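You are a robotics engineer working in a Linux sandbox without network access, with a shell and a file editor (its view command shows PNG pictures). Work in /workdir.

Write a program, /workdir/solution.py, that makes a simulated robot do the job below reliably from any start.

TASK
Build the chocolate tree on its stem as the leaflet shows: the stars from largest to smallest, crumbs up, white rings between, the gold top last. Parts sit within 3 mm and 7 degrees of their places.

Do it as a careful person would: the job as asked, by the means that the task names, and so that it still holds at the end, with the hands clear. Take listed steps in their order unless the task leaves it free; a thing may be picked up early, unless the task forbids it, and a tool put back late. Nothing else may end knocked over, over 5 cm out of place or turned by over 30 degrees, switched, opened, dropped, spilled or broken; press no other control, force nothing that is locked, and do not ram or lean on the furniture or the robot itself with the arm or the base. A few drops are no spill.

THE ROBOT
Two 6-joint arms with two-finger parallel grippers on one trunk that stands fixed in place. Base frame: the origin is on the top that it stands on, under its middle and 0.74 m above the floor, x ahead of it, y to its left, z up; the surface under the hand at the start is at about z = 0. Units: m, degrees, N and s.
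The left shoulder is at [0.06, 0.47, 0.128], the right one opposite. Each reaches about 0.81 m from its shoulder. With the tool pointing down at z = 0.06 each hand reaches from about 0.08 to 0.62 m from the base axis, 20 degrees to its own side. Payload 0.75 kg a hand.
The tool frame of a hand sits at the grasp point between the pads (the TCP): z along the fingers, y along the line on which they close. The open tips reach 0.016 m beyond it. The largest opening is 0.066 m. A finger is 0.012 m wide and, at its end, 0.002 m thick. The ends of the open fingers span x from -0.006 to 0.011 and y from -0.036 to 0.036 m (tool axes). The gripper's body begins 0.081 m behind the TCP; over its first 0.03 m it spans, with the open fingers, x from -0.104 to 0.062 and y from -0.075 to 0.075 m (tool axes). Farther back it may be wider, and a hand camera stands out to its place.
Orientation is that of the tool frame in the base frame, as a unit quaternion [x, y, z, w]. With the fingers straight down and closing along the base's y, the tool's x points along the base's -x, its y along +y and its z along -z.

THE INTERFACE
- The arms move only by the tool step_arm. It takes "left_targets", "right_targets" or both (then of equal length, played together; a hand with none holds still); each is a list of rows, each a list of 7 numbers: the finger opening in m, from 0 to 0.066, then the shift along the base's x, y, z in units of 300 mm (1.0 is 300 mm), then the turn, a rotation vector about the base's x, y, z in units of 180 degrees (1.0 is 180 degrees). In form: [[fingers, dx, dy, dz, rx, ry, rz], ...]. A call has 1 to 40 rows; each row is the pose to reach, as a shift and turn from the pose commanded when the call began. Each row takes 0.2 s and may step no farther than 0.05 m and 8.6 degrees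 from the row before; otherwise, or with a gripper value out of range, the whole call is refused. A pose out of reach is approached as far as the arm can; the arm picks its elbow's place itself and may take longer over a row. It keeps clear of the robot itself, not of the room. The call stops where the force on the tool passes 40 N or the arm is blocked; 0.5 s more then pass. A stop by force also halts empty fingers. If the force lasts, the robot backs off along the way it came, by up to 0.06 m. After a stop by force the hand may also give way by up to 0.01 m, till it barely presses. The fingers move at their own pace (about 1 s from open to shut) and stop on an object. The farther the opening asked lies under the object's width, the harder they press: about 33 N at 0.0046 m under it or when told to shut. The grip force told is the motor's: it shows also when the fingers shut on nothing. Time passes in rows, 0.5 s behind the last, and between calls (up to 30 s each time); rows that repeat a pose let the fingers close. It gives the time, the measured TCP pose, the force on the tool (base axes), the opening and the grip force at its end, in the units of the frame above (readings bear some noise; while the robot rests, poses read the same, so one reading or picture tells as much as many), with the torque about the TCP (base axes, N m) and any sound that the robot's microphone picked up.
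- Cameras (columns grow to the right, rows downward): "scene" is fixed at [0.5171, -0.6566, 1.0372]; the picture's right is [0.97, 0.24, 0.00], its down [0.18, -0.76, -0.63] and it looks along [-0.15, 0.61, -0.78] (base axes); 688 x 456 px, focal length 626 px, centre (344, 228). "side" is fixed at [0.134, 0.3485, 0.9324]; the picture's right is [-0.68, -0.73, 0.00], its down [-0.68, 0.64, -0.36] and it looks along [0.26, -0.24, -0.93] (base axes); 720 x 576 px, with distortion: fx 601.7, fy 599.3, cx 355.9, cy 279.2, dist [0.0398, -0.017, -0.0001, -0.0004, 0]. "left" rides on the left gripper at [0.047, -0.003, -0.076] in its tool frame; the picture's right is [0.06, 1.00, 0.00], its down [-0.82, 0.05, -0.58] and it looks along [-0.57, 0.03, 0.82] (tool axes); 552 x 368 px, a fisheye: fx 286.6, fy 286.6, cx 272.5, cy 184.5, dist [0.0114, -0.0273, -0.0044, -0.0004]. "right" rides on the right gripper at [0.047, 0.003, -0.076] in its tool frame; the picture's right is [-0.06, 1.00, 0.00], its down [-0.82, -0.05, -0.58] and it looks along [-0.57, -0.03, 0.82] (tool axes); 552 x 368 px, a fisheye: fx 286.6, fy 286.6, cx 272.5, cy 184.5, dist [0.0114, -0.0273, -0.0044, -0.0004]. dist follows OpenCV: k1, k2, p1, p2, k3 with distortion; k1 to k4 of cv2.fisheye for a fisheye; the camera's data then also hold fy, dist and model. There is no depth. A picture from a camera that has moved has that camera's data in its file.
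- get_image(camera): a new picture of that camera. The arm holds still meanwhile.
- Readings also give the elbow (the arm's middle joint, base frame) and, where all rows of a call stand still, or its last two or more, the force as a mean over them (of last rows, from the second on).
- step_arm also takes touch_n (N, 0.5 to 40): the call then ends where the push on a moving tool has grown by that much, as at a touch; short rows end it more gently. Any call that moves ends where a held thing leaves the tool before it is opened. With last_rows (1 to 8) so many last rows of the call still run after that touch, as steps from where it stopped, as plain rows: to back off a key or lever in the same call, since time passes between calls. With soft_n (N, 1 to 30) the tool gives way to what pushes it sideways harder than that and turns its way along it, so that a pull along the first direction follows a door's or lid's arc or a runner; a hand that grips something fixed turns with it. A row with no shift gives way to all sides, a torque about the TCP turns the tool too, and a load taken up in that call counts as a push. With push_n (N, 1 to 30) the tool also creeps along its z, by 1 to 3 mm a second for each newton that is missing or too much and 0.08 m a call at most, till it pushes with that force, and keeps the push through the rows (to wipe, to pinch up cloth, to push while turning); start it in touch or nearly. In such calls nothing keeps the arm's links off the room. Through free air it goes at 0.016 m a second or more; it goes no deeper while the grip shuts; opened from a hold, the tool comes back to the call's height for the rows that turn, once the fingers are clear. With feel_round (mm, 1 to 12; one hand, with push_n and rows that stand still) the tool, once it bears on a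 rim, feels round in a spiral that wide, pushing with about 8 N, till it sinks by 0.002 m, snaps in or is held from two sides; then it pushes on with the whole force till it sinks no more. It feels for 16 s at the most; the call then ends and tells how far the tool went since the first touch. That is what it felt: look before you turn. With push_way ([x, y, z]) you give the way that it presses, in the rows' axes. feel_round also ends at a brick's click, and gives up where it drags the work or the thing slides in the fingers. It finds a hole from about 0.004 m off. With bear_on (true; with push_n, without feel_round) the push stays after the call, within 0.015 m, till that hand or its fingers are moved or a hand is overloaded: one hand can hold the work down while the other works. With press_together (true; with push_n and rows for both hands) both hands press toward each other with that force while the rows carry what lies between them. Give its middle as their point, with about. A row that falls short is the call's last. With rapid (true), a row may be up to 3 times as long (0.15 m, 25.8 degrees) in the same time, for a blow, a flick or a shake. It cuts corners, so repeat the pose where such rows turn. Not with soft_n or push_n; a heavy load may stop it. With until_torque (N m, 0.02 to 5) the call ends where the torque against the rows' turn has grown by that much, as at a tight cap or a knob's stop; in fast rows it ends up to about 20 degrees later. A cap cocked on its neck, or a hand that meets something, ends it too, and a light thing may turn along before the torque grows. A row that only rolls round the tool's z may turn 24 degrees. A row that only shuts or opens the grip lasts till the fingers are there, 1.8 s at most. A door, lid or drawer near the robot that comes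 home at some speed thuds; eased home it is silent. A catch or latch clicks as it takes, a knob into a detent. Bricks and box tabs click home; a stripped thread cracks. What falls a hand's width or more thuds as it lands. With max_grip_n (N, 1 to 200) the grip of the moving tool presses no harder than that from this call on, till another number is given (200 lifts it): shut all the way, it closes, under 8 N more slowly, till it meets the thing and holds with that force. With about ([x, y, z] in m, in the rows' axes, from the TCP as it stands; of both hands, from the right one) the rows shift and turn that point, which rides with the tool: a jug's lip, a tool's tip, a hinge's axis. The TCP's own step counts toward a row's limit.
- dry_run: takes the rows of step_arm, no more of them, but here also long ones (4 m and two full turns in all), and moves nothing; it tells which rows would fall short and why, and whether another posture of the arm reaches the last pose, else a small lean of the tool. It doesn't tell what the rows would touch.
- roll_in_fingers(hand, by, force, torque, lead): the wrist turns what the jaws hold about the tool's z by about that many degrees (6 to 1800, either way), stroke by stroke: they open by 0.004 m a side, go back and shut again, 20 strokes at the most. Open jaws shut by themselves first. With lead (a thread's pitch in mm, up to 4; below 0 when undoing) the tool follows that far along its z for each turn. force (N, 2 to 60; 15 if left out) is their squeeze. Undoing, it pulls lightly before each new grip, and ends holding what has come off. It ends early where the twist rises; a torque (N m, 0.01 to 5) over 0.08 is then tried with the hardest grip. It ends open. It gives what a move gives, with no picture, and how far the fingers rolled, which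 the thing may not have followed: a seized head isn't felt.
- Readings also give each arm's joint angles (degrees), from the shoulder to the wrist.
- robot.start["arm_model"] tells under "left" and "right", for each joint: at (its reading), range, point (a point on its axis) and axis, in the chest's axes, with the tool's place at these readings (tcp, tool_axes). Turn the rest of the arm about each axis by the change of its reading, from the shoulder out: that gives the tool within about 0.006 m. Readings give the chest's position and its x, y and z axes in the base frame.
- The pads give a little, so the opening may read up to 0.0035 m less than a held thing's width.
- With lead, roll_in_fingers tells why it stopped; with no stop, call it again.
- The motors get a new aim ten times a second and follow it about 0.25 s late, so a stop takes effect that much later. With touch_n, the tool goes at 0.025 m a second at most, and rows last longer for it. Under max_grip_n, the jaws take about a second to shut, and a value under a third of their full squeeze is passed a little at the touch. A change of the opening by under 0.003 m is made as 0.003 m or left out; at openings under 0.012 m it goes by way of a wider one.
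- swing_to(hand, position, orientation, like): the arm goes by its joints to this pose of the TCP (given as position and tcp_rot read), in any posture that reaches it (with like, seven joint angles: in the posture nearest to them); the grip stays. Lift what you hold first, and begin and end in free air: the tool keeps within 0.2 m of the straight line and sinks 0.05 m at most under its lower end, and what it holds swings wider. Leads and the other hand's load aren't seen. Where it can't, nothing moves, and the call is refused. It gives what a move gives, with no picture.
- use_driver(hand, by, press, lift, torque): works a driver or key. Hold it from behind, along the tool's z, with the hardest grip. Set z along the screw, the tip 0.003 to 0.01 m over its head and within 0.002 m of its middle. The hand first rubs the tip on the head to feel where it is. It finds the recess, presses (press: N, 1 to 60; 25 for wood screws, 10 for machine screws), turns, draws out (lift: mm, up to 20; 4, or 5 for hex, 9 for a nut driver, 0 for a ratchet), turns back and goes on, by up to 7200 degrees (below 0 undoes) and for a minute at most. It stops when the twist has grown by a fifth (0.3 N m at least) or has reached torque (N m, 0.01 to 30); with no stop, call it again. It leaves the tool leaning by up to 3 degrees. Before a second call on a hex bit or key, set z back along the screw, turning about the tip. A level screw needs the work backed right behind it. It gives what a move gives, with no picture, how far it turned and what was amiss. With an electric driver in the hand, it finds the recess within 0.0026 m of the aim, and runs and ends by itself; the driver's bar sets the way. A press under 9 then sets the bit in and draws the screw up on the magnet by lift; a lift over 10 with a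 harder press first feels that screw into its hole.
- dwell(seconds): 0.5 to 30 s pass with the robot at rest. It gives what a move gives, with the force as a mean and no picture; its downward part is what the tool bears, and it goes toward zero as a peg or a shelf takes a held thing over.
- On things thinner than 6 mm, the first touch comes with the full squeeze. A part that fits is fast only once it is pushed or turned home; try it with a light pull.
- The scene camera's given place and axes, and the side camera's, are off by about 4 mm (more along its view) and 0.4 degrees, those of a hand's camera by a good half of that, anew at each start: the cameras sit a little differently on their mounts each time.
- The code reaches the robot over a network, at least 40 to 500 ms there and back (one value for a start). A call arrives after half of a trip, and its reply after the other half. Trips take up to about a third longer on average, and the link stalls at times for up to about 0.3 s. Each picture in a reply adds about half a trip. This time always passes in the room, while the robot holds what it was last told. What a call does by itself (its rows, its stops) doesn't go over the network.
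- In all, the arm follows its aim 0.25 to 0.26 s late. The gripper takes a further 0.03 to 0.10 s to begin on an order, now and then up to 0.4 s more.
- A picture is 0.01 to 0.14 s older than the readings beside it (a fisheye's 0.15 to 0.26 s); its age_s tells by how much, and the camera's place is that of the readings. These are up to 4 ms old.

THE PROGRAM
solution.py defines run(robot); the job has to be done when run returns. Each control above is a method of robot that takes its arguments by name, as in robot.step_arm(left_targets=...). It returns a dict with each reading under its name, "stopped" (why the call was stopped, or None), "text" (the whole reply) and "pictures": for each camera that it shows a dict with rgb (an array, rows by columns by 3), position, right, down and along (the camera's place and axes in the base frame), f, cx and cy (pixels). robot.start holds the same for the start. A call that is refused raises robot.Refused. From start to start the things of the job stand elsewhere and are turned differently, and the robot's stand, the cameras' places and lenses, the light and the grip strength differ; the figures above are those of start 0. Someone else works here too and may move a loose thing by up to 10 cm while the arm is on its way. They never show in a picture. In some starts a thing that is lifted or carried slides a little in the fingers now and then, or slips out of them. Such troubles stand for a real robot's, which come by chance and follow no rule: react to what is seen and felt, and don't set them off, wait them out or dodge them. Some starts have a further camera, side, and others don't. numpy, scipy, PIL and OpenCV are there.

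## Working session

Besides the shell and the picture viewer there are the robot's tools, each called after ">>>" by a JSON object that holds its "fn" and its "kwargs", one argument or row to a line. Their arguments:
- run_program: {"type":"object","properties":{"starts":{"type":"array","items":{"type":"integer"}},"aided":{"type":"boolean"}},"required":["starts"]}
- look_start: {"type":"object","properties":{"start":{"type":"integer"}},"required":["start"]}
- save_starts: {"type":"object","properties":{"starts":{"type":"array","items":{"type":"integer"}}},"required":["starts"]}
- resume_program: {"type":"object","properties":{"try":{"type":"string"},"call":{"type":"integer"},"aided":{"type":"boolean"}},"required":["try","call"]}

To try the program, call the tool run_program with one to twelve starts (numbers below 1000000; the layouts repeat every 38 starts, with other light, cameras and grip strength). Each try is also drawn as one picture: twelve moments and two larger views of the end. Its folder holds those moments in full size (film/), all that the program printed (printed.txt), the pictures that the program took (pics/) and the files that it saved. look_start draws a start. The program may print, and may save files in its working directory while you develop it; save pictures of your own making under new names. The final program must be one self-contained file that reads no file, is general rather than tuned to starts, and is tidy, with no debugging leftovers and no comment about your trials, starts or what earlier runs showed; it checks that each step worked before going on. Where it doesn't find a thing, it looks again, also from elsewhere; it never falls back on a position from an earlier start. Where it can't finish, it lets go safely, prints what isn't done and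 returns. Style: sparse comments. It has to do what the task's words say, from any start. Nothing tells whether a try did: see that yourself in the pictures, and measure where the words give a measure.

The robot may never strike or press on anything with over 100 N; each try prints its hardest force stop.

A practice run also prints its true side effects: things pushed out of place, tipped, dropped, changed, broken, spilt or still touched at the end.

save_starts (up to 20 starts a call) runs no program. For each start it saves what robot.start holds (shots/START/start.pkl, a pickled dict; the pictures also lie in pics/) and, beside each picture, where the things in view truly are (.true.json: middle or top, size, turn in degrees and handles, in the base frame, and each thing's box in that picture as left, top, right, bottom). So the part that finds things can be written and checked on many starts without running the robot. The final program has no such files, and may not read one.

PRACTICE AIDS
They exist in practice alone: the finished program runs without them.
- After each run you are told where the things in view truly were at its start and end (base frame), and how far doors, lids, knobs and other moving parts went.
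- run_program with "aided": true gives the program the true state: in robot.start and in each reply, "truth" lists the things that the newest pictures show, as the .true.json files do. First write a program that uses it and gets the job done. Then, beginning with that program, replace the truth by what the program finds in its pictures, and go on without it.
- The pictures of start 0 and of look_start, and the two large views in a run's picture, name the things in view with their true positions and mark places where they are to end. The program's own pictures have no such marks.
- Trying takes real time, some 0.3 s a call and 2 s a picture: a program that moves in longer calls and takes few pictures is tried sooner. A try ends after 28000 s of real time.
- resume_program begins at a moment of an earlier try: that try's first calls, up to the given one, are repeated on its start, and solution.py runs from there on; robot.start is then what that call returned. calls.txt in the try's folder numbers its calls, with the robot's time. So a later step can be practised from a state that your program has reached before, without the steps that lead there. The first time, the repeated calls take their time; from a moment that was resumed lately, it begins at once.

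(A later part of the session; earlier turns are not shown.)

```bash
cd /workdir; cat src/e_job.py
```

```text
# ---------------------------------------------------------------- the job

PALM = -.066    # in the tool frame; the stem's tip must stay short of it
FIRM = spread(.5, .3, .3, .3, .3, .5)
PATIENCE = 14   # steps spent on one part at most
ROUND_THE_STEM = ((-45, -10, .22), (0, 10, .18), (45, -10, .22), (45, 15, .17), (0, -12, .2), (-45, 15, .17))
FURTHER_LOOKOUTS = ((.38, .42, -30), (.33, .28, -45), (.24, .1, -50), (.16, .1, -100), (.14, .24, -120))


def lowest(part):
    """How far down the stem a part can be taken that has this pose in the tool frame."""
    length = (PALM - part[2, 3]) / part[2, 2]
    passes_in_front = part[0, 3] + length * part[0, 2] > .060
    return 0.0 if passes_in_front else STEM_TIP - length


def tipped(kind, grip, grasp):
    """The pose, over the spot where it is to lie, in which a fallen part is let go."""
    tool = hand((0, 0, 0), 0, grip.last_tilt * DEG)
    part, points = apply(tool @ inv(grasp), corners_of(kind.pieces)), apply(tool, gripper_points(grip.opening))
    body = points[norm(points, axis=1) > .05]
    return shift(z=-min(part[:, 2].min(), body[:, 2].min() - .012)) @ tool @ inv(grasp)


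@dataclass
class Plan:
    cost: float
    arm: Arm = None
    thing: Thing = None
    grip: Grip = None
    grasp: np.ndarray = None    # the tool's pose in the thing's frame
    pick_turn: float = 0.0      # of the thing's frame, by its symmetry
    release: np.ndarray = None  # its pose as it is set down, if it is not to go on the stem yet


def cheapest(plans):
    return min(plans, key=lambda plan: plan.cost, default=Plan(np.inf))


class Builder:
    def __init__(self, robot):
        self.arms = [Arm(robot, 'left'), Arm(robot, 'right')]
        self.tree = Tree()
        self.oriented = False
        self.leaflet = []   # its bulk
        self.fixed = Obstacles(TRUNK_AND_SHOULDERS)
        self.loose = []
        self.aim = None     # the tool's pose in the grasp or placing that is under way
        self.failed = []    # such poses that came to nothing
        self.ghosts = []    # things that a close look did not find

    # ---- getting about

    def tree_pieces(self):
        return moved(self.tree.pose, self.tree.pieces())

    def obstacles(self, skip=None):
        loose = [piece for thing in self.loose if thing is not skip for piece in thing.pieces()]
        return Obstacles(TRUNK_AND_SHOULDERS + self.leaflet + self.tree_pieces() + loose)

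    def travel(self, arm, T):
        """Up, across over all things and round the leaflet, and down to T."""
        above = arm.within_reach(shift(z=.015) @ T)
        start, end = arm.lifted(arm.tool, CRUISE), arm.lifted(above, CRUISE)
        way, detour = arm.way(start, end, .03), []
        if self.leaflet:
            leaflet, points = Obstacles(self.leaflet), arm.outline()
            for back in (0, .05, .1, .15):
                middle = shift(x=-back) @ way[(len(way) - 1) // 2]
                path = arm.way(start, middle, .03) + arm.way(middle, end, .03)
                if all(leaflet.room(apply(step, points)) > .02 for step in path):
                    detour = [middle] if back else []
                    break
        arm.move(start, *detour, end, above)
        arm.settle(T)

    def lookouts(self, arm):
        ys = (.44, .33, .22, .11) if arm.side > 0 else (-.36, -.25, -.14, -.03)
        return [arm.within_reach(hand((.25, y, .28), -90 * DEG * arm.side, -10 * DEG)) for y in ys]

    def park(self, arm):
        spot = self.lookouts(arm)[0]
        if apart(arm.tool, spot) > .03:
            self.travel(arm, spot)

    def use(self, arm):
        for other in self.arms:
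            if other is not arm:
                self.park(other)

    # ---- looking round

    def look_from(self, arm, poses):
        self.use(arm)
        views = []
        for T in poses:
            T = arm.within_reach(T)
            if np.isfinite(arm.strain(T)) and self.fixed.room(apply(T, arm.outline())) > .02:
                self.travel(arm, T)
                views.append((arm, arm.look()))
        return views

    def look_further(self):
        return [view for arm in self.arms for view in self.look_from(arm, [
            hand((x, y * arm.side, .29), heading * DEG * arm.side, -8 * DEG) for x, y, heading in FURTHER_LOOKOUTS])]

    def sightings(self, views):
        return [(arm, view, T) for arm, view in views if (T := self.tree.find(view, arm.load(view))) is not None]

    def learn_mount(self, arm):
        found = self.look_from(arm, self.lookouts(arm))
        change = np.median([gap(arm.mount, view.true_mount()) for _, view in found], axis=0)
        arm.mount = shift(*change[:3]) @ pose(arm.mount[:3, 3], (turn(*change[3:]) @ arm.mount)[:3, :3])
        for _, view in found:
            view.mount = arm.mount
            view.stand_at(view.tool)
        return found

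    def learn_offsets(self, views):
        """Looks at the stem from all round, adding to the views. False if it seems to have moved meanwhile."""
        if not self.sightings(views):
            views += self.look_further()
        seen = self.sightings(views)
        if not seen:
            raise Trouble('the stem is nowhere to be seen')
        self.tree.pose, _ = calibrate(seen)
        for arm in self.arms:
            middle = self.tree.pose[:3, 3] + (0, 0, .03)
            found = self.look_from(arm, [arm.watching(middle, arm.heading + swing * DEG, tilt, height)
                                         for swing, tilt, height in ROUND_THE_STEM])
            seen += self.sightings(found)
            views += found
        self.tree.pose, agreed = calibrate(seen)
        for arm, view in views:
            view.stand_at(arm.chain(view.joints + arm.offsets)[0])
        return agreed

    def get_bearings(self):
        for _ in range(3):
            views = [view for arm in reversed(self.arms) for view in self.learn_mount(arm)]
            if self.learn_offsets(views):
                break
        if not self.map_leaflet(views):
            views += self.look_further()
            self.map_leaflet(views)
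        self.map_parts(views)
        self.oriented = True

    def map_leaflet(self, views):
        T = find_leaflet([view for _, view in views])
        if T is not None:
            self.leaflet = moved(T, LEAFLET_BULK)
            self.fixed = Obstacles(TRUNK_AND_SHOULDERS + self.leaflet)
        return T is not None

    def holder(self):
        return next((arm for arm in self.arms if arm.held), None)

    def wanted(self):
        """The kinds that should lie on the table."""
        return [kind for kind, _ in ORDER[len(self.tree.stack) + bool(self.holder()):]]

    def parts_in(self, view, middle, half, expected=None):
        found = find_parts(view, list(dict.fromkeys(self.wanted())), middle, half, self.tree_pieces(), expected)
        return [thing for thing in found if apart(thing.pose, self.tree.pose) > .04
                and self.fixed.room(thing.pose[None, :3, 3] + (0, 0, .02)) > 0]

    def map_parts(self, views):
        """Lets the views vote on where the loose parts are. True if they show all of them well."""
        def same(a, b):
            return a.kind.name == b.kind.name and apart(a.pose, b.pose) < .018

        def votes(group):
            doubt = 1 + 9 * sum(same(group[0], ghost) for ghost in self.ghosts)
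            return sum(thing.score - .55 for thing in group) / doubt

        groups = []
        for thing in [thing for _, view in views for thing in self.parts_in(view, view.eye, .36)]:
            group = next((group for group in groups if same(group[0], thing)), None)
            if group:
                group.append(thing)
            else:
                groups.append([thing])
        self.loose, names, sure = [], [kind.name for kind in self.wanted()], True
        for group in sorted(groups, key=votes, reverse=True):
            best = max(group, key=lambda thing: (votes([t for t in group if t.kind is thing.kind]), thing.score))
            if best.kind.name in names and all(apart(best.pose, other.pose) > .02 for other in self.loose):
                names.remove(best.kind.name)
                self.loose.append(best)
                sure = sure and votes(group) > .28
        return sure and not names

    def look_closely(self, arm, target):
        """Brings the map up to date around the target. True if things lie about as it had them."""
        pairs = [(new, old) for new in self.parts_in(arm.look(), target.pose[:3, 3], .18, target)
                 for old in self.loose if new.kind.name == old.kind.name and apart(new.pose, old.pose) < .13]
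        matched, same = [], True
        for new, old in sorted(pairs, key=lambda pair: apart(pair[0].pose, pair[1].pose)):
            away, twisted = apart(new.pose, old.pose), yaw_of(inv(new.pose) @ old.pose)
            if new in matched or old in matched or new.score < (.6 if old is target and away < .03 else .8):
                continue
            matched += [new, old]
            turned = wrap(twisted, new.kind.period) if new.kind.period else 0
            same &= away < .025 and (old is not target or new.kind is old.kind and abs(turned) < 15 * DEG)
            old.kind, old.pose = new.kind, new.pose @ turn(z=twisted - turned)
        if target not in matched:
            self.ghosts.append(target)
            raise Trouble(f'the {target.kind.name} is no longer in its place')
        return same

    def survey(self):
        """Finds the stem and the loose parts anew."""
        views = []
        for further in (False, True):
            views += self.look_further() if further else [
                view for arm in self.arms for view in self.look_from(arm, self.lookouts(arm))]
            seen = self.sightings(views)
            if seen:
                _, _, T = min(seen, key=lambda sighting: apart(sighting[1].tool, sighting[2]))
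                self.tree.pose = flat(*T[:2, 3], yaw_of(T))
                self.map_leaflet(views)
                if self.map_parts(views):
                    return
        if not seen:
            raise Trouble('the stem is nowhere to be seen')

    # ---- planning

    def easiest(self, arm, frame, period, grasp, opening, rise, obstacles):
        """The least cost of a grasp at this frame and of lifting from there, and the frame's turn for that."""
        best, points = (np.inf, 0.0), gripper_points(opening)
        tools = [(angle, frame @ turn(z=angle) @ grasp) for angle in np.arange(0, 359 * DEG, period or 20 * DEG)]
        for roll, angle, T in sorted((abs(arm.heading_of(T) - arm.bearing(T)), angle, T) for angle, T in tools):
            if (roll / (100 * DEG)) ** 2 > min(best[0], 2.3):
                break
            lift = (arm.lifted(T, CRUISE) - T)[:3, 3]
            room = min(obstacles.room(apply(T, points) + t * lift) for t in (0, .1, .25, .5))
            cost = (max(0, .025 - room) / .008) ** 2
            cost += 2 * sum(norm(gap(T, other) / spread(25, 25, 25, 6, 6, 25)) < 1 for other in self.failed)
            if room > 0 and cost + (roll / (100 * DEG)) ** 2 < best[0] and obstacles.room(arm.forearm(T)) > .05:
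                best = min(best, (cost + max(arm.strain(T), arm.strain(shift(z=rise) @ T)), angle))
        return best

    def onto_stem(self, arm, kind, grip, grasp):
        seat = self.tree.pose @ self.tree.seat()
        if not grip.threads or lowest(inv(grasp)) > self.tree.height() + .024:
            return np.inf, 0.0
        rise = STEM_TIP + .025 - seat[2, 3]
        cost, angle = self.easiest(arm, seat, kind.period, grasp, grip.opening, rise, self.fixed)
        return cost if cost < 8 else np.inf, angle

    def onto_table(self, arm, kind, grip, grasp, spot, obstacles):
        """The cost of setting a part down at this spot, right way up, and its pose as it is let go."""
        release, period = (tipped(kind, grip, grasp), 0) if kind.fallen else (np.eye(4), kind.period)
        cost, angle = self.easiest(arm, spot, period, release @ grasp, grip.opening, .05, obstacles)
        return cost, spot @ turn(z=angle) @ release

    def best_plan(self, thing, obstacles, spot=None):
        """The easiest way to take the thing to the stem, or to a spot on the table."""
        kind, best = thing.kind, Plan(np.inf)
        for arm, grip in product(self.arms, kind.grips):
            for rank, tilt in enumerate(grip.tilts):
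                grasp, release = grasp_of(grip, tilt), None
                palm_over_stem = spot is None and tilt > 0 and not grip.pinch[0]
                cost = 3 * kind.grips.index(grip) + rank * (2 if kind.fallen else 1 if palm_over_stem else .5)
                if cost < best.cost and spot is None:
                    cost += self.onto_stem(arm, kind, grip, grasp)[0]
                elif cost < best.cost:
                    place, release = self.onto_table(arm, kind, grip, grasp, spot, obstacles)
                    cost += place
                if cost < best.cost:
                    pick, pick_turn = self.easiest(arm, thing.pose, kind.period, grasp, grip.opening, .07, obstacles)
                    best = cheapest([best, Plan(cost + pick, arm, thing, grip, grasp, pick_turn, release)])
        return best

    def free_spots(self, kind, obstacles):
        """Clear places on the table, those first that both arms reach best."""
        spots, rim = [], lathe([(0, .005), (kind.radius / 2, .005), (kind.radius, .005)], 12)
        for x, y in product(np.arange(.11, .46, .02), np.arange(-.3, .31, .02)):
            room = obstacles.room(rim + (x, y, 0))
            far = max(norm(arm.pivots[0, :2] - (x, y)) for arm in self.arms)
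            if room > .02:
                spots.append((far + 2 * max(0, .05 - room) + max(0, .15 - apart(shift(x, y), self.tree.pose)), x, y))
        chosen = []
        for _, x, y in sorted(spots):
            if all(apart(shift(x, y), other) > .05 for other in chosen):
                chosen.append(shift(x, y))
        return [T @ turn(z=sum(arm.bearing(T) for arm in self.arms) / 2 + 90 * DEG) for T in chosen]

    def relay_plans(self, thing, kind):
        """An arm sets the thing down, right way up, where it can be taken to the stem with more ease."""
        obstacles = self.obstacles(thing)
        for spot in self.free_spots(kind, obstacles)[:16 if thing.kind.fallen else 4]:
            plan = self.best_plan(thing, obstacles, spot)
            if np.isfinite(plan.cost):
                plan.cost += self.best_plan(Thing(kind, spot), obstacles).cost + 2.5
                yield plan

    def plan(self, kind):
        things = [thing for thing in self.loose if thing.kind.name == kind.name]
        if not things:
            raise Trouble(f'the {kind.name} is nowhere to be seen')
        best = cheapest(self.best_plan(thing, self.obstacles(thing)) for thing in things)
        if best.cost > 2.5:
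            best = cheapest([best, *(plan for thing in things for plan in self.relay_plans(thing, kind))])
        if not np.isfinite(best.cost):
            raise Trouble(f'the {kind.name} is out of reach')
        return best

    # ---- picking up and putting down

    def take_hold(self, plan, frame, others):
        arm, kind, grip = plan.arm, plan.thing.kind, plan.grip
        hover = shift(*frame[:3, 2] * (kind.height - grip.pinch[2] + .010))
        lean = 3 if lean_of(frame) > 3 * DEG else .3
        arm.move(shift(z=.015) @ hover @ frame @ plan.grasp)
        for attempt in range(5):
            arm.settle(hover @ frame @ plan.grasp, 2)
            fit = arm.look().fit(kind.pieces, frame, spread(4, 4, 3, lean, lean, 4 if kind.period else .01), 12, others)
            if fit.score < .5:
                raise Trouble(f'the {kind.name} is no longer in its place')
            frame = fit.pose
            off = gap(arm.tool, hover @ frame @ plan.grasp)
            if abs(off[2]) > .012:
                raise Trouble(f'the hand does not get down to the {kind.name}')
            if norm(off[:2]) < .0012 + .0003 * attempt and norm(off[3:]) < (1.2 + lean) * DEG:
                break
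        arm.set_jaws(grip.opening)
        if not arm.sink(FINGERTIP, apply(frame, np.array(grip.pinch)), .001):
            raise Trouble(f'the hand does not get down to the {kind.name}')
        arm.held, arm.grip = Thing(kind, inv(arm.tool) @ frame), grip
        arm.set_jaws(0.0)
        if not arm.holds():
            raise Trouble(f'the fingers did not close on the {kind.name}')

    def pick(self, plan):
        """False if a close look calls for a new plan."""
        arm, thing = plan.arm, plan.thing
        self.use(arm)
        arm.jaws, self.aim = OPEN, thing.pose @ turn(z=plan.pick_turn) @ plan.grasp
        self.travel(arm, shift(z=.07) @ self.aim)
        if not self.look_closely(arm, thing):
            return False
        beside = self.tree_pieces() if apart(thing.pose, self.tree.pose) < STAND.radius + thing.kind.radius else []
        self.take_hold(plan, thing.pose @ turn(z=plan.pick_turn), beside)
        self.loose.remove(thing)
        arm.move(shift(z=.04) @ arm.tool, pace=.012)
        self.see_held(arm, arm.look(), spread(2, 2, 1, 1, 1, 3))
        return True

    def see_held(self, arm, view, sigma, others=()):
        """Follows the held part, which may have slid or swung between the fingers."""
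        if not arm.holds():
            raise Trouble(f'the {arm.held.kind.name} slipped out of the fingers')
        pinch = shift(*arm.grip.pinch)
        pieces, guess = moved(inv(pinch), arm.held.kind.pieces), view.tool @ arm.held.pose @ pinch
        fit = view.fit(pieces, guess, sigma, 8, others)
        if fit.score < .75:
            slid = [shift(x * MM, 0, z * MM) @ turn(y=swing * DEG) for x, z, swing in
                    ((0, 0, 0), (0, -4, 0), (6, 0, 0), (-6, 0, 0), (0, 0, 12), (0, 0, -12), (0, 0, 28))]
            best = max((view.fit(pieces, guess @ T, spread(4, .5, 3, .5, 6, .5), 14, others) for T in slid),
                       key=lambda other: other.score)
            if best.score > max(.7, fit.score + .15) and best.points > .6 * fit.points:
                fit = best
        if fit.score > .55:
            arm.held.pose = inv(view.tool) @ fit.pose @ inv(pinch)

    def put_down(self, arm, release):
        part = arm.held
        self.aim = release @ inv(part.pose)
        self.travel(arm, shift(z=.025) @ self.aim)
        if not part.kind.fallen:
            self.see_held(arm, arm.look(), FIRM)
        arm.sink(part.pose[:3, 3], release[:3, 3], .0015)
        T = arm.tool @ part.pose
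        if T[2, 3] > release[2, 3] + .012:
            raise Trouble(f'the {part.kind.name} does not get down to the table')
        place = apply(arm.tool, FINGERTIP) if part.kind.fallen else T[:3, 3]
        arm.let_go(OPEN if part.kind.fallen else None)
        self.loose.append(Thing(self.wanted()[0], flat(*place[:2], yaw_of(T))))
        arm.move(shift(z=.05) @ arm.tool, pace=.01)

    def set_aside(self, arm):
        kind, obstacles = arm.held.kind, self.obstacles()
        options = [self.onto_table(arm, kind, arm.grip, inv(arm.held.pose), spot, obstacles)
                   for spot in self.free_spots(kind, obstacles)[:16]]
        cost, release = min(options, key=lambda option: option[0], default=(np.inf, None))
        if not np.isfinite(cost):
            raise Trouble(f'there is no room to set the {kind.name} down')
        self.put_down(arm, release)

    # ---- on the stem

    def see_tree(self, arm, sigma, reach):
        """Updates the tree's pose and returns the held part's in the tree's frame."""
        view = arm.look()
        part = Thing(arm.held.kind, inv(self.tree.pose) @ view.tool @ arm.held.pose)
        pieces = self.tree.pieces(part)
        fit = view.fit(pieces, self.tree.pose, sigma, reach, arm.load(view))
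        if fit.score > .5:
            self.tree.pose = fit.pose
        elif part.pose[2, 3] > STEM_TIP - .005:
            raise Trouble('the stem is no longer in its place')
        self.see_held(arm, view, FIRM, moved(self.tree.pose, pieces))
        return inv(self.tree.pose) @ arm.tool @ arm.held.pose

    def thread(self, arm, place_turn):
        kind, yaw = arm.held.kind, yaw_of(self.tree.seat()) + place_turn

        def over(height, back=0.0):
            return self.tree.pose @ flat(0, 0, yaw, height) @ shift(x=-back) @ inv(arm.held.pose)

        self.use(arm)
        self.aim = over(self.tree.height())
        self.travel(arm, over(STEM_TIP + .03, .05 + arm.grip.pinch[0]))
        self.see_tree(arm, spread(15, 15, 10, 1, 1, 4), 20)
        arm.move(over(STEM_TIP + .02), pace=.012)
        for attempt in range(7):
            arm.settle(over(STEM_TIP + .008), 3)
            part = self.see_tree(arm, spread(3, 3, 2, .2, .2, 1), 8)
            if norm(part[:2, 3]) < .0012 + .0002 * attempt and norm(rotvec(turn(z=-yaw) @ part)) < 1.5 * DEG:
                break
        if norm(part[:2, 3]) > .0025:
            raise Trouble(f'the {kind.name} does not come to rest over the stem')
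        first, bottom = STEM_TIP - .005, max(self.tree.height() + .0015, lowest(arm.held.pose))
        for height in np.linspace(first, bottom, 2 + int((first - bottom) / .035)):
            goal = apply(self.tree.pose, np.array([0, 0, height]))
            arm.sink(arm.held.pose[:3, 3], goal, .001 if height == bottom else .004)
            part = self.see_tree(arm, spread(3, 3, 2, .3, .3, 1), 8)
            if part[2, 3] > height + .007:
                raise Trouble(f'the {kind.name} does not go down the stem')
        self.leave_stem(arm)

    def leave_stem(self, arm):
        arm.let_go()
        arm.move(shift(z=STEM_TIP + .012 + arm.grip.pinch[2] - apply(arm.tool, FINGERTIP)[2]) @ arm.tool, pace=.012)

    def measure(self, view, parts, part):
        """Finds how a part sits among the other parts on the stem. False if it is not there."""
        others = moved(self.tree.pose, self.tree.pieces(part, [other for other in parts if other is not part]))
        fits = []
        for angle in np.arange(0, part.kind.period - DEG, 15 * DEG) if part.kind.period else [0]:
            fits.append(view.fit(part.kind.pieces, self.tree.pose @ part.pose @ turn(z=angle),
                                 spread(.5, .5, 2, 1, 1, 6 if part.kind.period else .01), 8, others))
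            if fits[0].score > .8:
                break
        fit = max(fits, key=lambda other: other.score)
        if fit.score > .55:
            part.pose = flat(0, 0, yaw_of(inv(self.tree.pose) @ fit.pose), part.pose[2, 3])
        return fit.score > .55

    def see_stack(self, arm, parts):
        self.use(arm)
        arm.jaws = OPEN
        self.travel(arm, arm.watching(self.tree.pose[:3, 3] + (0, 0, .05), arm.bearing(self.tree.pose), 15, CRUISE))
        view = arm.look()
        fit = view.fit(self.tree.pieces(parts[-1], parts[:-1]), self.tree.pose, spread(8, 8, 5, 1, 1, 3), 14,
                       moved(self.tree.pose, parts[-1].pieces()))
        if fit.score < .5:
            raise Trouble('the stem is no longer in its place')
        self.tree.pose = fit.pose
        there = self.measure(view, parts, parts[-1])
        for part in parts[:-1]:
            if part.kind.period:
                self.measure(view, parts, part)
        return there

    def inspect(self, arm):
        """Looks whether the next part is on the stem, and if so adds it to the stack."""
        parts = [*self.tree.stack, Thing(ORDER[len(self.tree.stack)][0], self.tree.seat())]
        if self.see_stack(arm, parts):
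            self.tree.stack, self.failed = parts, []
        return self.tree.stack is parts

    def straighten(self, part, error):
        """Turns a part on the stem back by its error."""
        frame, kind, plans = self.tree.pose @ part.pose, part.kind, []
        grip = kind.grips[0]
        for arm, (rank, tilt) in product(self.arms, enumerate((*grip.tilts, 30))):
            grasp = grasp_of(grip, tilt)
            if lowest(inv(grasp)) < part.pose[2, 3]:
                cost, angle = self.easiest(arm, frame, kind.period, grasp, grip.opening, .07, self.fixed)
                plans.append(Plan(cost + rank, arm, part, grip, grasp, angle))
        plan = cheapest(plans)
        if not np.isfinite(plan.cost):
            raise Trouble(f'the {kind.name} is out of reach')
        arm = plan.arm
        self.see_stack(arm, self.tree.stack)
        frame = self.tree.pose @ part.pose @ turn(z=plan.pick_turn)
        self.aim = frame @ plan.grasp
        self.travel(arm, shift(z=.05) @ self.aim)
        self.take_hold(plan, frame, moved(self.tree.pose, self.tree.pieces(part, [
            other for other in self.tree.stack if other is not part])))
        arm.held, start = None, arm.tool
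        axis = shift(*(start @ inv(plan.grasp))[:3, 3])
        turns = [shift(z=.001) @ axis @ turn(z=-error * share) @ inv(axis) for share in (.25, .5, .75, 1)]
        arm.move(*(T @ start for T in turns), pace=.004)
        self.leave_stem(arm)
        part.pose = part.pose @ turn(z=-error)
        self.see_stack(arm, self.tree.stack)

    # ---- step by step

    def advance(self):
        """Takes the next part a stage further: to the stem, or to a better place on the table."""
        arm = self.holder()
        if arm is None:
            plan = self.plan(self.wanted()[0])
            arm = plan.arm
            if not self.pick(plan):
                return
            if plan.release is not None:
                return self.put_down(arm, plan.release)
        kind = arm.held.kind
        cost, place_turn = self.onto_stem(arm, kind, arm.grip, inv(arm.held.pose))
        if not np.isfinite(cost):
            return self.set_aside(arm)
        self.thread(arm, place_turn)
        if not self.inspect(arm):
            raise Trouble(f'the {kind.name} is not in its place on the stem')

    def lift_hands(self):
        for arm in self.arms:
            if arm.jaws == 0 and not arm.holds():
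                arm.let_go()
            arm.move(arm.lifted(arm.tool, STEM_TIP + .01), arm.lifted(arm.tool, CRUISE + .025), pace=.012)
            if not arm.holds():
                arm.let_go(OPEN)

    def recover(self):
        """Lifts the hands clear and takes stock."""
        if self.aim is not None:
            self.failed.append(self.aim)
            self.aim = None
        self.lift_hands()
        if not self.oriented:
            return
        self.survey()
        if len(self.loose) < len(self.wanted()) and not self.holder():
            self.inspect(min(self.arms, key=lambda arm: apart(shift(*arm.pivots[0]), self.tree.pose)))

    def build(self):
        """Returns the trouble that ended the work, if any."""
        trouble, steps, straightened = None, [], []
        while steps.count(len(self.tree.stack)) < PATIENCE:
            steps.append(len(self.tree.stack))
            try:
                if trouble:
                    self.recover()
                    trouble = None
                askew = [(part, error) for part, error in self.tree.askew(4 * DEG)
                         if part in self.tree.stack[-2:] and straightened.count(part) < 3]
                if not self.oriented:
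                    self.get_bearings()
                elif askew and not self.holder():
                    straightened.append(askew[-1][0])
                    self.straighten(*askew[-1])
                elif len(self.tree.stack) < len(ORDER):
                    self.advance()
                else:
                    break
            except Trouble as error:
                trouble = error
        return trouble

    def withdraw(self):
        """Sets down whatever is held and takes both hands out of the way."""
        for _ in range(3):
            try:
                self.lift_hands()
                if self.holder():
                    self.set_aside(self.holder())
                for arm in self.arms:
                    self.park(arm)
                return
            except Trouble as trouble:
                print(f'While withdrawing, {trouble}.')


def run(robot):
    builder = Builder(robot)
    trouble = builder.build()
    builder.withdraw()
    left = [kind.name for kind, _ in ORDER[len(builder.tree.stack):]]
    if left:
        print('Not on the stem:', ', '.join(left) + (f' ({trouble}).' if trouble else '.'))
    for part, error in builder.tree.askew(7 * DEG):
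        print(f'Not straight: the {part.kind.name} is turned by {error / DEG:.0f} degrees.')
```

```bash
cd /workdir; cat src/a_geometry.py src/b_vision.py
```

```text
"""Builds the chocolate tree: each part is found, gripped and threaded under the eye of a hand camera."""
from dataclasses import dataclass
from itertools import product

import cv2
import numpy as np
from scipy.ndimage import gaussian_filter1d
from scipy.optimize import least_squares
from scipy.spatial import ConvexHull
from scipy.spatial.transform import Rotation

MM = 0.001
DEG = np.pi / 180
inv = np.linalg.inv
norm = np.linalg.norm


# ---------------------------------------------------------------- geometry

def pose(position=(0, 0, 0), rotation=np.eye(3)):
    T = np.eye(4)
    T[:3, :3], T[:3, 3] = rotation, position
    return T


def framed(position, axes):
    return pose(position, Rotation.from_matrix(np.column_stack(axes)).as_matrix())


def shift(x=0.0, y=0.0, z=0.0):
    return pose((x, y, z))


def twist(x):
    return pose(x[:3], cv2.Rodrigues(np.array(x[3:], float))[0])


def turn(x=0.0, y=0.0, z=0.0):
    return twist((0, 0, 0, x, y, z))


def flat(x, y, yaw, z=0.0):
    return shift(x, y, z) @ turn(z=yaw)


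def rotvec(T):
    return Rotation.from_matrix(T[:3, :3]).as_rotvec()


def gap(a, b):
    """The shift and the turn, in base axes, that take pose a to pose b."""
    return np.r_[b[:3, 3] - a[:3, 3], rotvec(b @ inv(a))]


def apply(T, points):
    return points @ T[:3, :3].T + T[:3, 3]


def wrap(angle, period=2 * np.pi):
    return (angle + period / 2) % period - period / 2


def yaw_of(T):
    return np.arctan2(-T[0, 1], T[1, 1])


def lean_of(T):
    return np.arccos(np.clip(T[2, 2], -1, 1))


def apart(a, b):
    return norm(a[:2, 3] - b[:2, 3])


def spread(x, y, z, rx, ry, rz):
    """Standard deviations of a pose, given in millimetres and degrees."""
    return np.array([x * MM, y * MM, z * MM, rx * DEG, ry * DEG, rz * DEG])


# ---------------------------------------------------------------- the things, as convex pieces

TABLE, CHOCOLATE, RED, WHITE, GOLD, BLACK = range(6)
FINGERTIP = np.array([.0037, 0, .017])
OPEN = .066
STEM_TIP = .146
DOME_TOP = .030


def lathe(profile, sides=36):
    a = np.linspace(0, 2 * np.pi, sides, endpoint=False)
    return np.vstack([np.c_[r * np.cos(a), r * np.sin(a), np.full(sides, z)] for r, z in profile])


def prism(outline, low, high):
    return np.array([(x, y, z) for z in (low, high) for x, y in outline])


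def moved(T, pieces):
    return [(colour, apply(T, corners)) for colour, corners in pieces]


def corners_of(pieces):
    return np.vstack([corners for _, corners in pieces])


class Obstacles:
    def __init__(self, pieces):
        planes = [np.unique(ConvexHull(corners).equations.round(5), axis=0) for _, corners in pieces]
        self.planes, self.firsts = np.vstack(planes), np.cumsum([0, *map(len, planes[:-1])])

    def room(self, points):
        """How far the points stay clear of the pieces, at least."""
        return np.maximum.reduceat(self.planes[:, :3] @ points.T + self.planes[:, 3:], self.firsts).min()


@dataclass(eq=False)
class Grip:
    pinch: tuple    # where the fingertips go, in the part's frame
    width: float    # of the part there
    opening: float
    tilts: tuple    # of the hand, best first
    threads: bool = True    # whether the part can be put on the stem with this grip
    last_tilt: float = 0.0  # from which a fallen part, let go, settles right way up


@dataclass(eq=False)
class Kind:
    name: str
    pieces: list
    radius: float
    height: float
    period: float = 0.0     # it looks the same after this turn; 0 if round
    grips: tuple = ()
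    fallen: bool = False


def star(name, radius, *grips):
    shoulder = radius - .009
    bar = prism([(radius, 0), (shoulder, .008), (-shoulder, .008),
                 (-radius, 0), (-shoulder, -.008), (shoulder, -.008)], 0, .010)
    pieces = [(CHOCOLATE, apply(turn(z=k * 60 * DEG), bar)) for k in range(3)]
    return Kind(name + ' star', pieces, radius, .0108, 60 * DEG, grips)


def by_arm(distance, *tilts):
    return Grip((-distance, 0, .002), .016, .028, tilts)


def by_notches(width, threads=True):
    return Grip((0, 0, .002), width, min(OPEN, width + .019), (-8, 0, 8, 16), threads)


def fallen(kind, lying, period, *grips):
    pieces = moved(lying, kind.pieces)
    corners = corners_of(pieces)
    return Kind(kind.name, pieces, norm(corners[:, :2], axis=1).max(), corners[:, 2].max(), period, grips, True)


def flipped(kind, x, width, opening, last_tilt):
    return fallen(kind, np.eye(4), kind.period, Grip((x, 0, .004), width, opening, (-32, -22), False, last_tilt))


def gold_top():
    point = np.array([(x, y, z) for y in (-.0044, .0044)
                      for x, z in ((0, 0), (.006, .0083), (0, .0206), (-.006, .0083))])
    pieces = [(GOLD, lathe([(.011, 0), (.011, .015), (.0045, .022)]))]
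    pieces += [(GOLD, apply(shift(z=.030) @ turn(y=k * 72 * DEG), point)) for k in range(5)]
    return Kind('gold top', pieces, .020, .051, 180 * DEG, (Grip((0, 0, .025), .009, .030, (-8, 0, 8, 16)),))


def stem(low, high=STEM_TIP):
    heights = [z for z in (low, .140, high) if low <= z <= high]
    profile = [(np.interp(z, (.140, STEM_TIP), (.005, .002)), z) for z in heights]
    return [(CHOCOLATE, lathe(profile, 20))] if high > low + .002 else []


def fingers(opening, length=1.0):
    """The fingers in the tool frame, from their tips back; the root covers all that lies behind it."""
    tip = np.array([(8.5, 0, 17), (8.5, 3, 17), (-1.1, 0, 17), (-1.1, 3, 17)])
    root = np.array([(24.5, 7.4, -60), (24.5, 33.8, -60), (-28.6, 7.4, -60), (-28.6, 90, -60)])
    wedge = np.vstack([tip, tip + (root - tip) * length]) * MM + (0, opening / 2, 0)
    return [(BLACK, wedge), (BLACK, wedge * (1, -1, 1))]


STAND = Kind('stem', [(RED, prism([(.065, .065), (-.065, .065), (-.065, -.065), (.065, -.065)], .001, .010)),
                      (CHOCOLATE, lathe([(.034, .010), (.034, .0155), (.025, .0290)]))], .092, .010, 90 * DEG)

# The leaflet is known by its two red prints; its frame is at the middle of its foot.
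LEAFLET_SLOPE = 63 * DEG
LEAFLET = Kind('leaflet', moved(turn(y=-LEAFLET_SLOPE), [
    (RED, prism([(.0185, -.155), (.0875, -.155), (.0875, -.0865), (.0185, -.0865)], 0, .0001)),
    (RED, prism([(.035, .076), (.0185, .036), (.041, .0075), (.054, .045)], 0, .0001))]), .21, .265)
LEAFLET_BULK = [(WHITE, np.array([(x, y, z) for y in (-.213, .213)
                                  for x, z in ((-.004, 0), (.133, .268), (.2, .268), (.2, 0))]))]
TRUNK_AND_SHOULDERS = [(BLACK, lathe([(radius, 0), (radius, top)], 16) + (x, y, 0)) for x, y, radius, top in (
    (0, 0, .058, .08), (-.02, 0, .035, 1), (.06, .47, .11, .02), (.06, .47, .085, .2),
    (.06, -.47, .11, .02), (.06, -.47, .085, .2))]

LARGEST = star('largest', .058, by_arm(.042, 13, 20), by_notches(.056, threads=False))
LARGE = star('large', .050, by_arm(.037, 11, 20), by_notches(.056, threads=False))
MEDIUM = star('medium', .042, by_arm(.032, 4, 12, 20), by_notches(.056, threads=False))
SMALL = star('small', .034, by_notches(.052))
SMALLEST = star('smallest', .027, by_notches(.043))
STARS = (LARGEST, LARGE, MEDIUM, SMALL, SMALLEST)
RING = Kind('white ring', [(WHITE, lathe([(.014, 0), (.014, .012)]))], .014, .012,
            grips=(Grip((0, 0, .0035), .028, .042, (-6, 0, 8, 16, 26)),))
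TOP = gold_top()

BY_THE_FOOT = Grip((-.012, 0, .009), .023, .044, (-32, -24, 0), False, 56)

# The wrong ways in which each part can come to lie.
FALLEN = {
    LARGEST: [flipped(LARGEST, .040, .016, .028, 90)],
    LARGE: [flipped(LARGE, .034, .016, .028, 90)],
    MEDIUM: [flipped(MEDIUM, .029, .016, .026, 88)],
    SMALL: [flipped(SMALL, .013, .058, OPEN, 80)],
    SMALLEST: [flipped(SMALLEST, .010, .046, .062, 80)],
    RING: [fallen(RING, shift(-.006, 0, .014) @ turn(y=90 * DEG), 180 * DEG,
                  Grip((0, 0, .011), .028, .042, (-22, -10, 2), False, 46))],
    TOP: [fallen(TOP, shift(-.020, 0, .0135) @ turn(y=100 * DEG) @ turn(z=90 * DEG), 360 * DEG, BY_THE_FOOT),
          fallen(TOP, shift(-.020, 0, .011) @ turn(y=76 * DEG), 360 * DEG, BY_THE_FOOT)]}

# The leaflet's order, each part with its turn against the plate's left-right axis.
ORDER = [(LARGEST, 0), (RING, 0), (LARGE, 30), (RING, 0), (MEDIUM, 0),
         (RING, 0), (SMALL, 30), (RING, 0), (SMALLEST, 0), (TOP, 0)]


# ---------------------------------------------------------------- pictures

SHADES = np.array([(1, 1, 1), (.10, .06, .06), (.50, .05, .06), (1.0, .95, .65), (.55, .30, .03), (.04, .04, .04)])


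def yellowness(rgb):
    return rgb @ (1, .6, -1.6) / (rgb[..., 0] + .03)


def contrast(inner, outer, fine):
    """Weights on linear RGB and on yellowness that rise by about one from the outer colour to the inner."""
    pair = {inner, outer}
    step = np.r_[SHADES[inner] - SHADES[outer], yellowness(SHADES[inner]) - yellowness(SHADES[outer])]
    weights = step * (1, 1, 1, 0)
    if pair == {WHITE, TABLE} and fine:
        weights = np.array([1, .6, -1.6, 0])
    elif pair in ({WHITE, TABLE}, {GOLD, TABLE}):
        weights = np.array([0, 0, 0, 1])
    elif pair == {RED, TABLE}:
        weights = np.array([.4, -1, -.3, 0])
    elif pair == {CHOCOLATE, RED}:
        weights = np.array([1, -.5, -.5, 0])
    return weights / (weights @ step)


CONTRAST = {fine: np.array([[contrast(a, b, fine) if a != b else np.zeros(4) for b in range(6)] for a in range(6)])
            for fine in (False, True)}


@dataclass
class Fit:
    pose: np.ndarray
    score: float    # share of the expected outline that was found
    points: int


class View:
    """A fisheye picture, balanced to the table's white, and the pose it was taken from."""

    def __init__(self, picture, tool, mount, opening):
        self.focal = np.array([picture['f'], picture.get('fy', picture['f'])])
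        self.centre = np.array([picture['cx'], picture['cy']])
        self.dist = picture['dist']
        rgb = np.asarray(picture['rgb'], np.float32)
        blue = rgb[..., 2]
        low, high = np.percentile(blue, (75, 95))
        self.rgb = rgb / rgb[(blue >= low) & (blue <= high)].mean(0)
        self.linear = self.rgb ** 2.2
        rows, cols = np.indices(blue.shape)
        self.rim = np.hypot(cols - self.centre[0], rows - self.centre[1]) > 275
        self.rim[:2] = self.rim[-2:] = self.rim[:, :2] = self.rim[:, -2:] = True
        self.mount, self.opening = mount, opening
        self.stand_at(tool)

    def stand_at(self, tool):
        self.tool = tool
        self.eye = (tool @ self.mount)[:3, 3]
        self.to_camera = inv(tool @ self.mount)
        self.blocked = self.rim.astype(np.uint8)
        for _, corners in moved(tool, fingers(self.opening)):
            self.paint(self.blocked, self.outline(corners)[1], 1)

    def project(self, points):
        p = apply(self.to_camera, points)
        r = np.hypot(p[..., 0], p[..., 1]) + 1e-12
        angle = np.arctan2(r, p[..., 2])
        bent = angle * np.polyval([*self.dist[3::-1], 1], angle ** 2)
        return p[..., :2] * (bent / r)[..., None] * self.focal + self.centre

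    def outline(self, corners, step=2.5):
        """Points along a convex piece's outline: in space, in the picture, and their outward normals."""
        rays = corners - self.eye
        ahead = (rays / norm(rays, axis=1)[:, None]).mean(0)
        across = np.cross(self.to_camera[1, :3], ahead)
        plane = np.c_[rays @ across, rays @ np.cross(ahead, across)] / np.maximum(rays @ ahead, 1e-4)[:, None]
        order = cv2.convexHull(plane.astype(np.float32), returnPoints=False)[:, 0]
        hull = corners[np.r_[order, order[0]]]
        length = np.r_[0, np.cumsum(norm(np.diff(self.project(hull), axis=0), axis=1))]
        count = max(12, int(length[-1] / step))
        t = np.interp((np.arange(count) + .5) * length[-1] / count, length, np.arange(len(hull)))
        i = t.astype(int)
        side = hull[i + 1] - hull[i]
        points = hull[i] + side * (t - i)[:, None]
        pixels = self.project(points)
        along = self.project(points + side * 1e-3) - pixels
        return points, pixels, np.c_[along[:, 1], -along[:, 0]] / (norm(along, axis=1)[:, None] + 1e-12)

    @staticmethod
    def paint(image, pixels, value):
        cv2.fillPoly(image, [np.round(pixels * 16).astype(np.int32)], int(value), shift=4)

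    @staticmethod
    def at(image, pixels):
        i = np.clip(np.round(pixels).astype(int), 0, (image.shape[1] - 1, image.shape[0] - 1))
        return image[i[..., 1], i[..., 0]]

    def expected_edges(self, pieces, others, fine=True):
        """The parts of the pieces' outline that show against another colour."""
        scene = pieces + others
        outlines = [self.outline(corners) for _, corners in scene]
        order = np.argsort([corners[:, 2].mean() for _, corners in scene])
        layers = np.zeros(self.rim.shape, np.uint8)
        for layer, k in enumerate(order, 1):
            self.paint(layers, outlines[k][1], layer)
        layers[self.blocked > 0] = len(scene) + 1
        colours = np.array([TABLE, *(scene[k][0] for k in order), BLACK])
        found = []
        for layer, k in enumerate(order, 1):
            if k < len(pieces):
                points, pixels, normals = outlines[k]
                inner, near, far = (self.at(layers, pixels + d * normals) for d in (-2, 1.5, 4))
                keep = ((near < layer) & (far < layer) & (colours[near] == colours[far])
                        & (colours[near] != scene[k][0]) & (colours[inner] == scene[k][0]))
                weights = CONTRAST[fine][scene[k][0], colours[near[keep]]]
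                found.append((points[keep], pixels[keep], normals[keep], weights))
        return [np.concatenate(column) for column in zip(*found)]

    def find_edges(self, pixels, normals, weights, reach):
        """How far out along each normal the edge lies, and how strong it is."""
        t = np.arange(-reach - 2.5, reach + 2.6, .5)
        line = pixels[:, None] + normals[:, None] * t[:, None]
        sideways = (normals[:, ::-1] * (-1, 1))[:, None]
        colours = sum(cv2.remap(self.linear, np.float32(line + k * sideways), None, cv2.INTER_LINEAR,
                                borderMode=cv2.BORDER_REPLICATE) for k in (-1, 0, 1)) / 3

        def fall(values):
            """Sharp steps count; a shadow's soft edge does not."""
            sharp, soft = (gaussian_filter1d(values, blur, axis=1, order=1, mode='nearest') for blur in (1.6, 6))
            return 3 * (soft - sharp)

        brightness = np.maximum(gaussian_filter1d(colours[..., 0], 8, axis=1), .15)
        slope = fall(np.einsum('ijk,ik->ij', colours, weights[:, :3])) / brightness
        slope += fall(yellowness(colours) * weights[:, 3:])
        slope[self.at(self.blocked, line) > 0] = 0
        slope, t = slope[:, 4:-4], t[4:-4]
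        peak = 1 + np.argmax((slope * np.exp(-.3 * (t / reach) ** 2))[:, 1:-1], axis=1)
        before, top, after = (slope[np.arange(len(peak)), peak + k] for k in (-1, 0, 1))
        return t[peak] + np.clip(.25 * (before - after) / np.minimum(before - 2 * top + after, -1e-9), -.5, .5), top

    def fit(self, pieces, guess, sigma, reach=8.0, others=()):
        """Moves the pieces from the guessed pose, as far as sigma allows, till their outline lies on the picture's."""
        x = np.zeros(6)
        reaches = [*np.geomspace(reach, 2.5, 2 + int(np.log(reach / 2.5) / .35)), 2.5]
        for reach in reaches:
            T = guess @ twist(x)
            points, pixels, normals, weights = self.expected_edges(moved(T, pieces), list(others), reach < 3)
            if len(points) < 8:
                return Fit(guess, 0.0, 0)
            offsets, strength = self.find_edges(pixels, normals, weights, reach)
            edges, points = pixels + normals * offsets[:, None], apply(inv(T), points)

            def misses(x):
                return ((self.project(apply(guess @ twist(x), points)) - edges) * normals).sum(1)

            slopes = np.column_stack([(misses(x + 1e-6 * e) - misses(x)) / 1e-6 for e in np.eye(6)])
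            for _ in range(3):
                miss = misses(x)
                trust = np.clip(strength / .15, 0, 1) / (1 + (miss / max(.7, reach / 4)) ** 2)
                x = x - np.linalg.solve(slopes.T @ (slopes * trust[:, None]) + np.diag(sigma ** -2.0),
                                        slopes.T @ (trust * miss) + x / sigma ** 2)
        return Fit(guess @ twist(x), float(np.mean((abs(misses(x)) < 1) & (strength > .06))), len(points))
```

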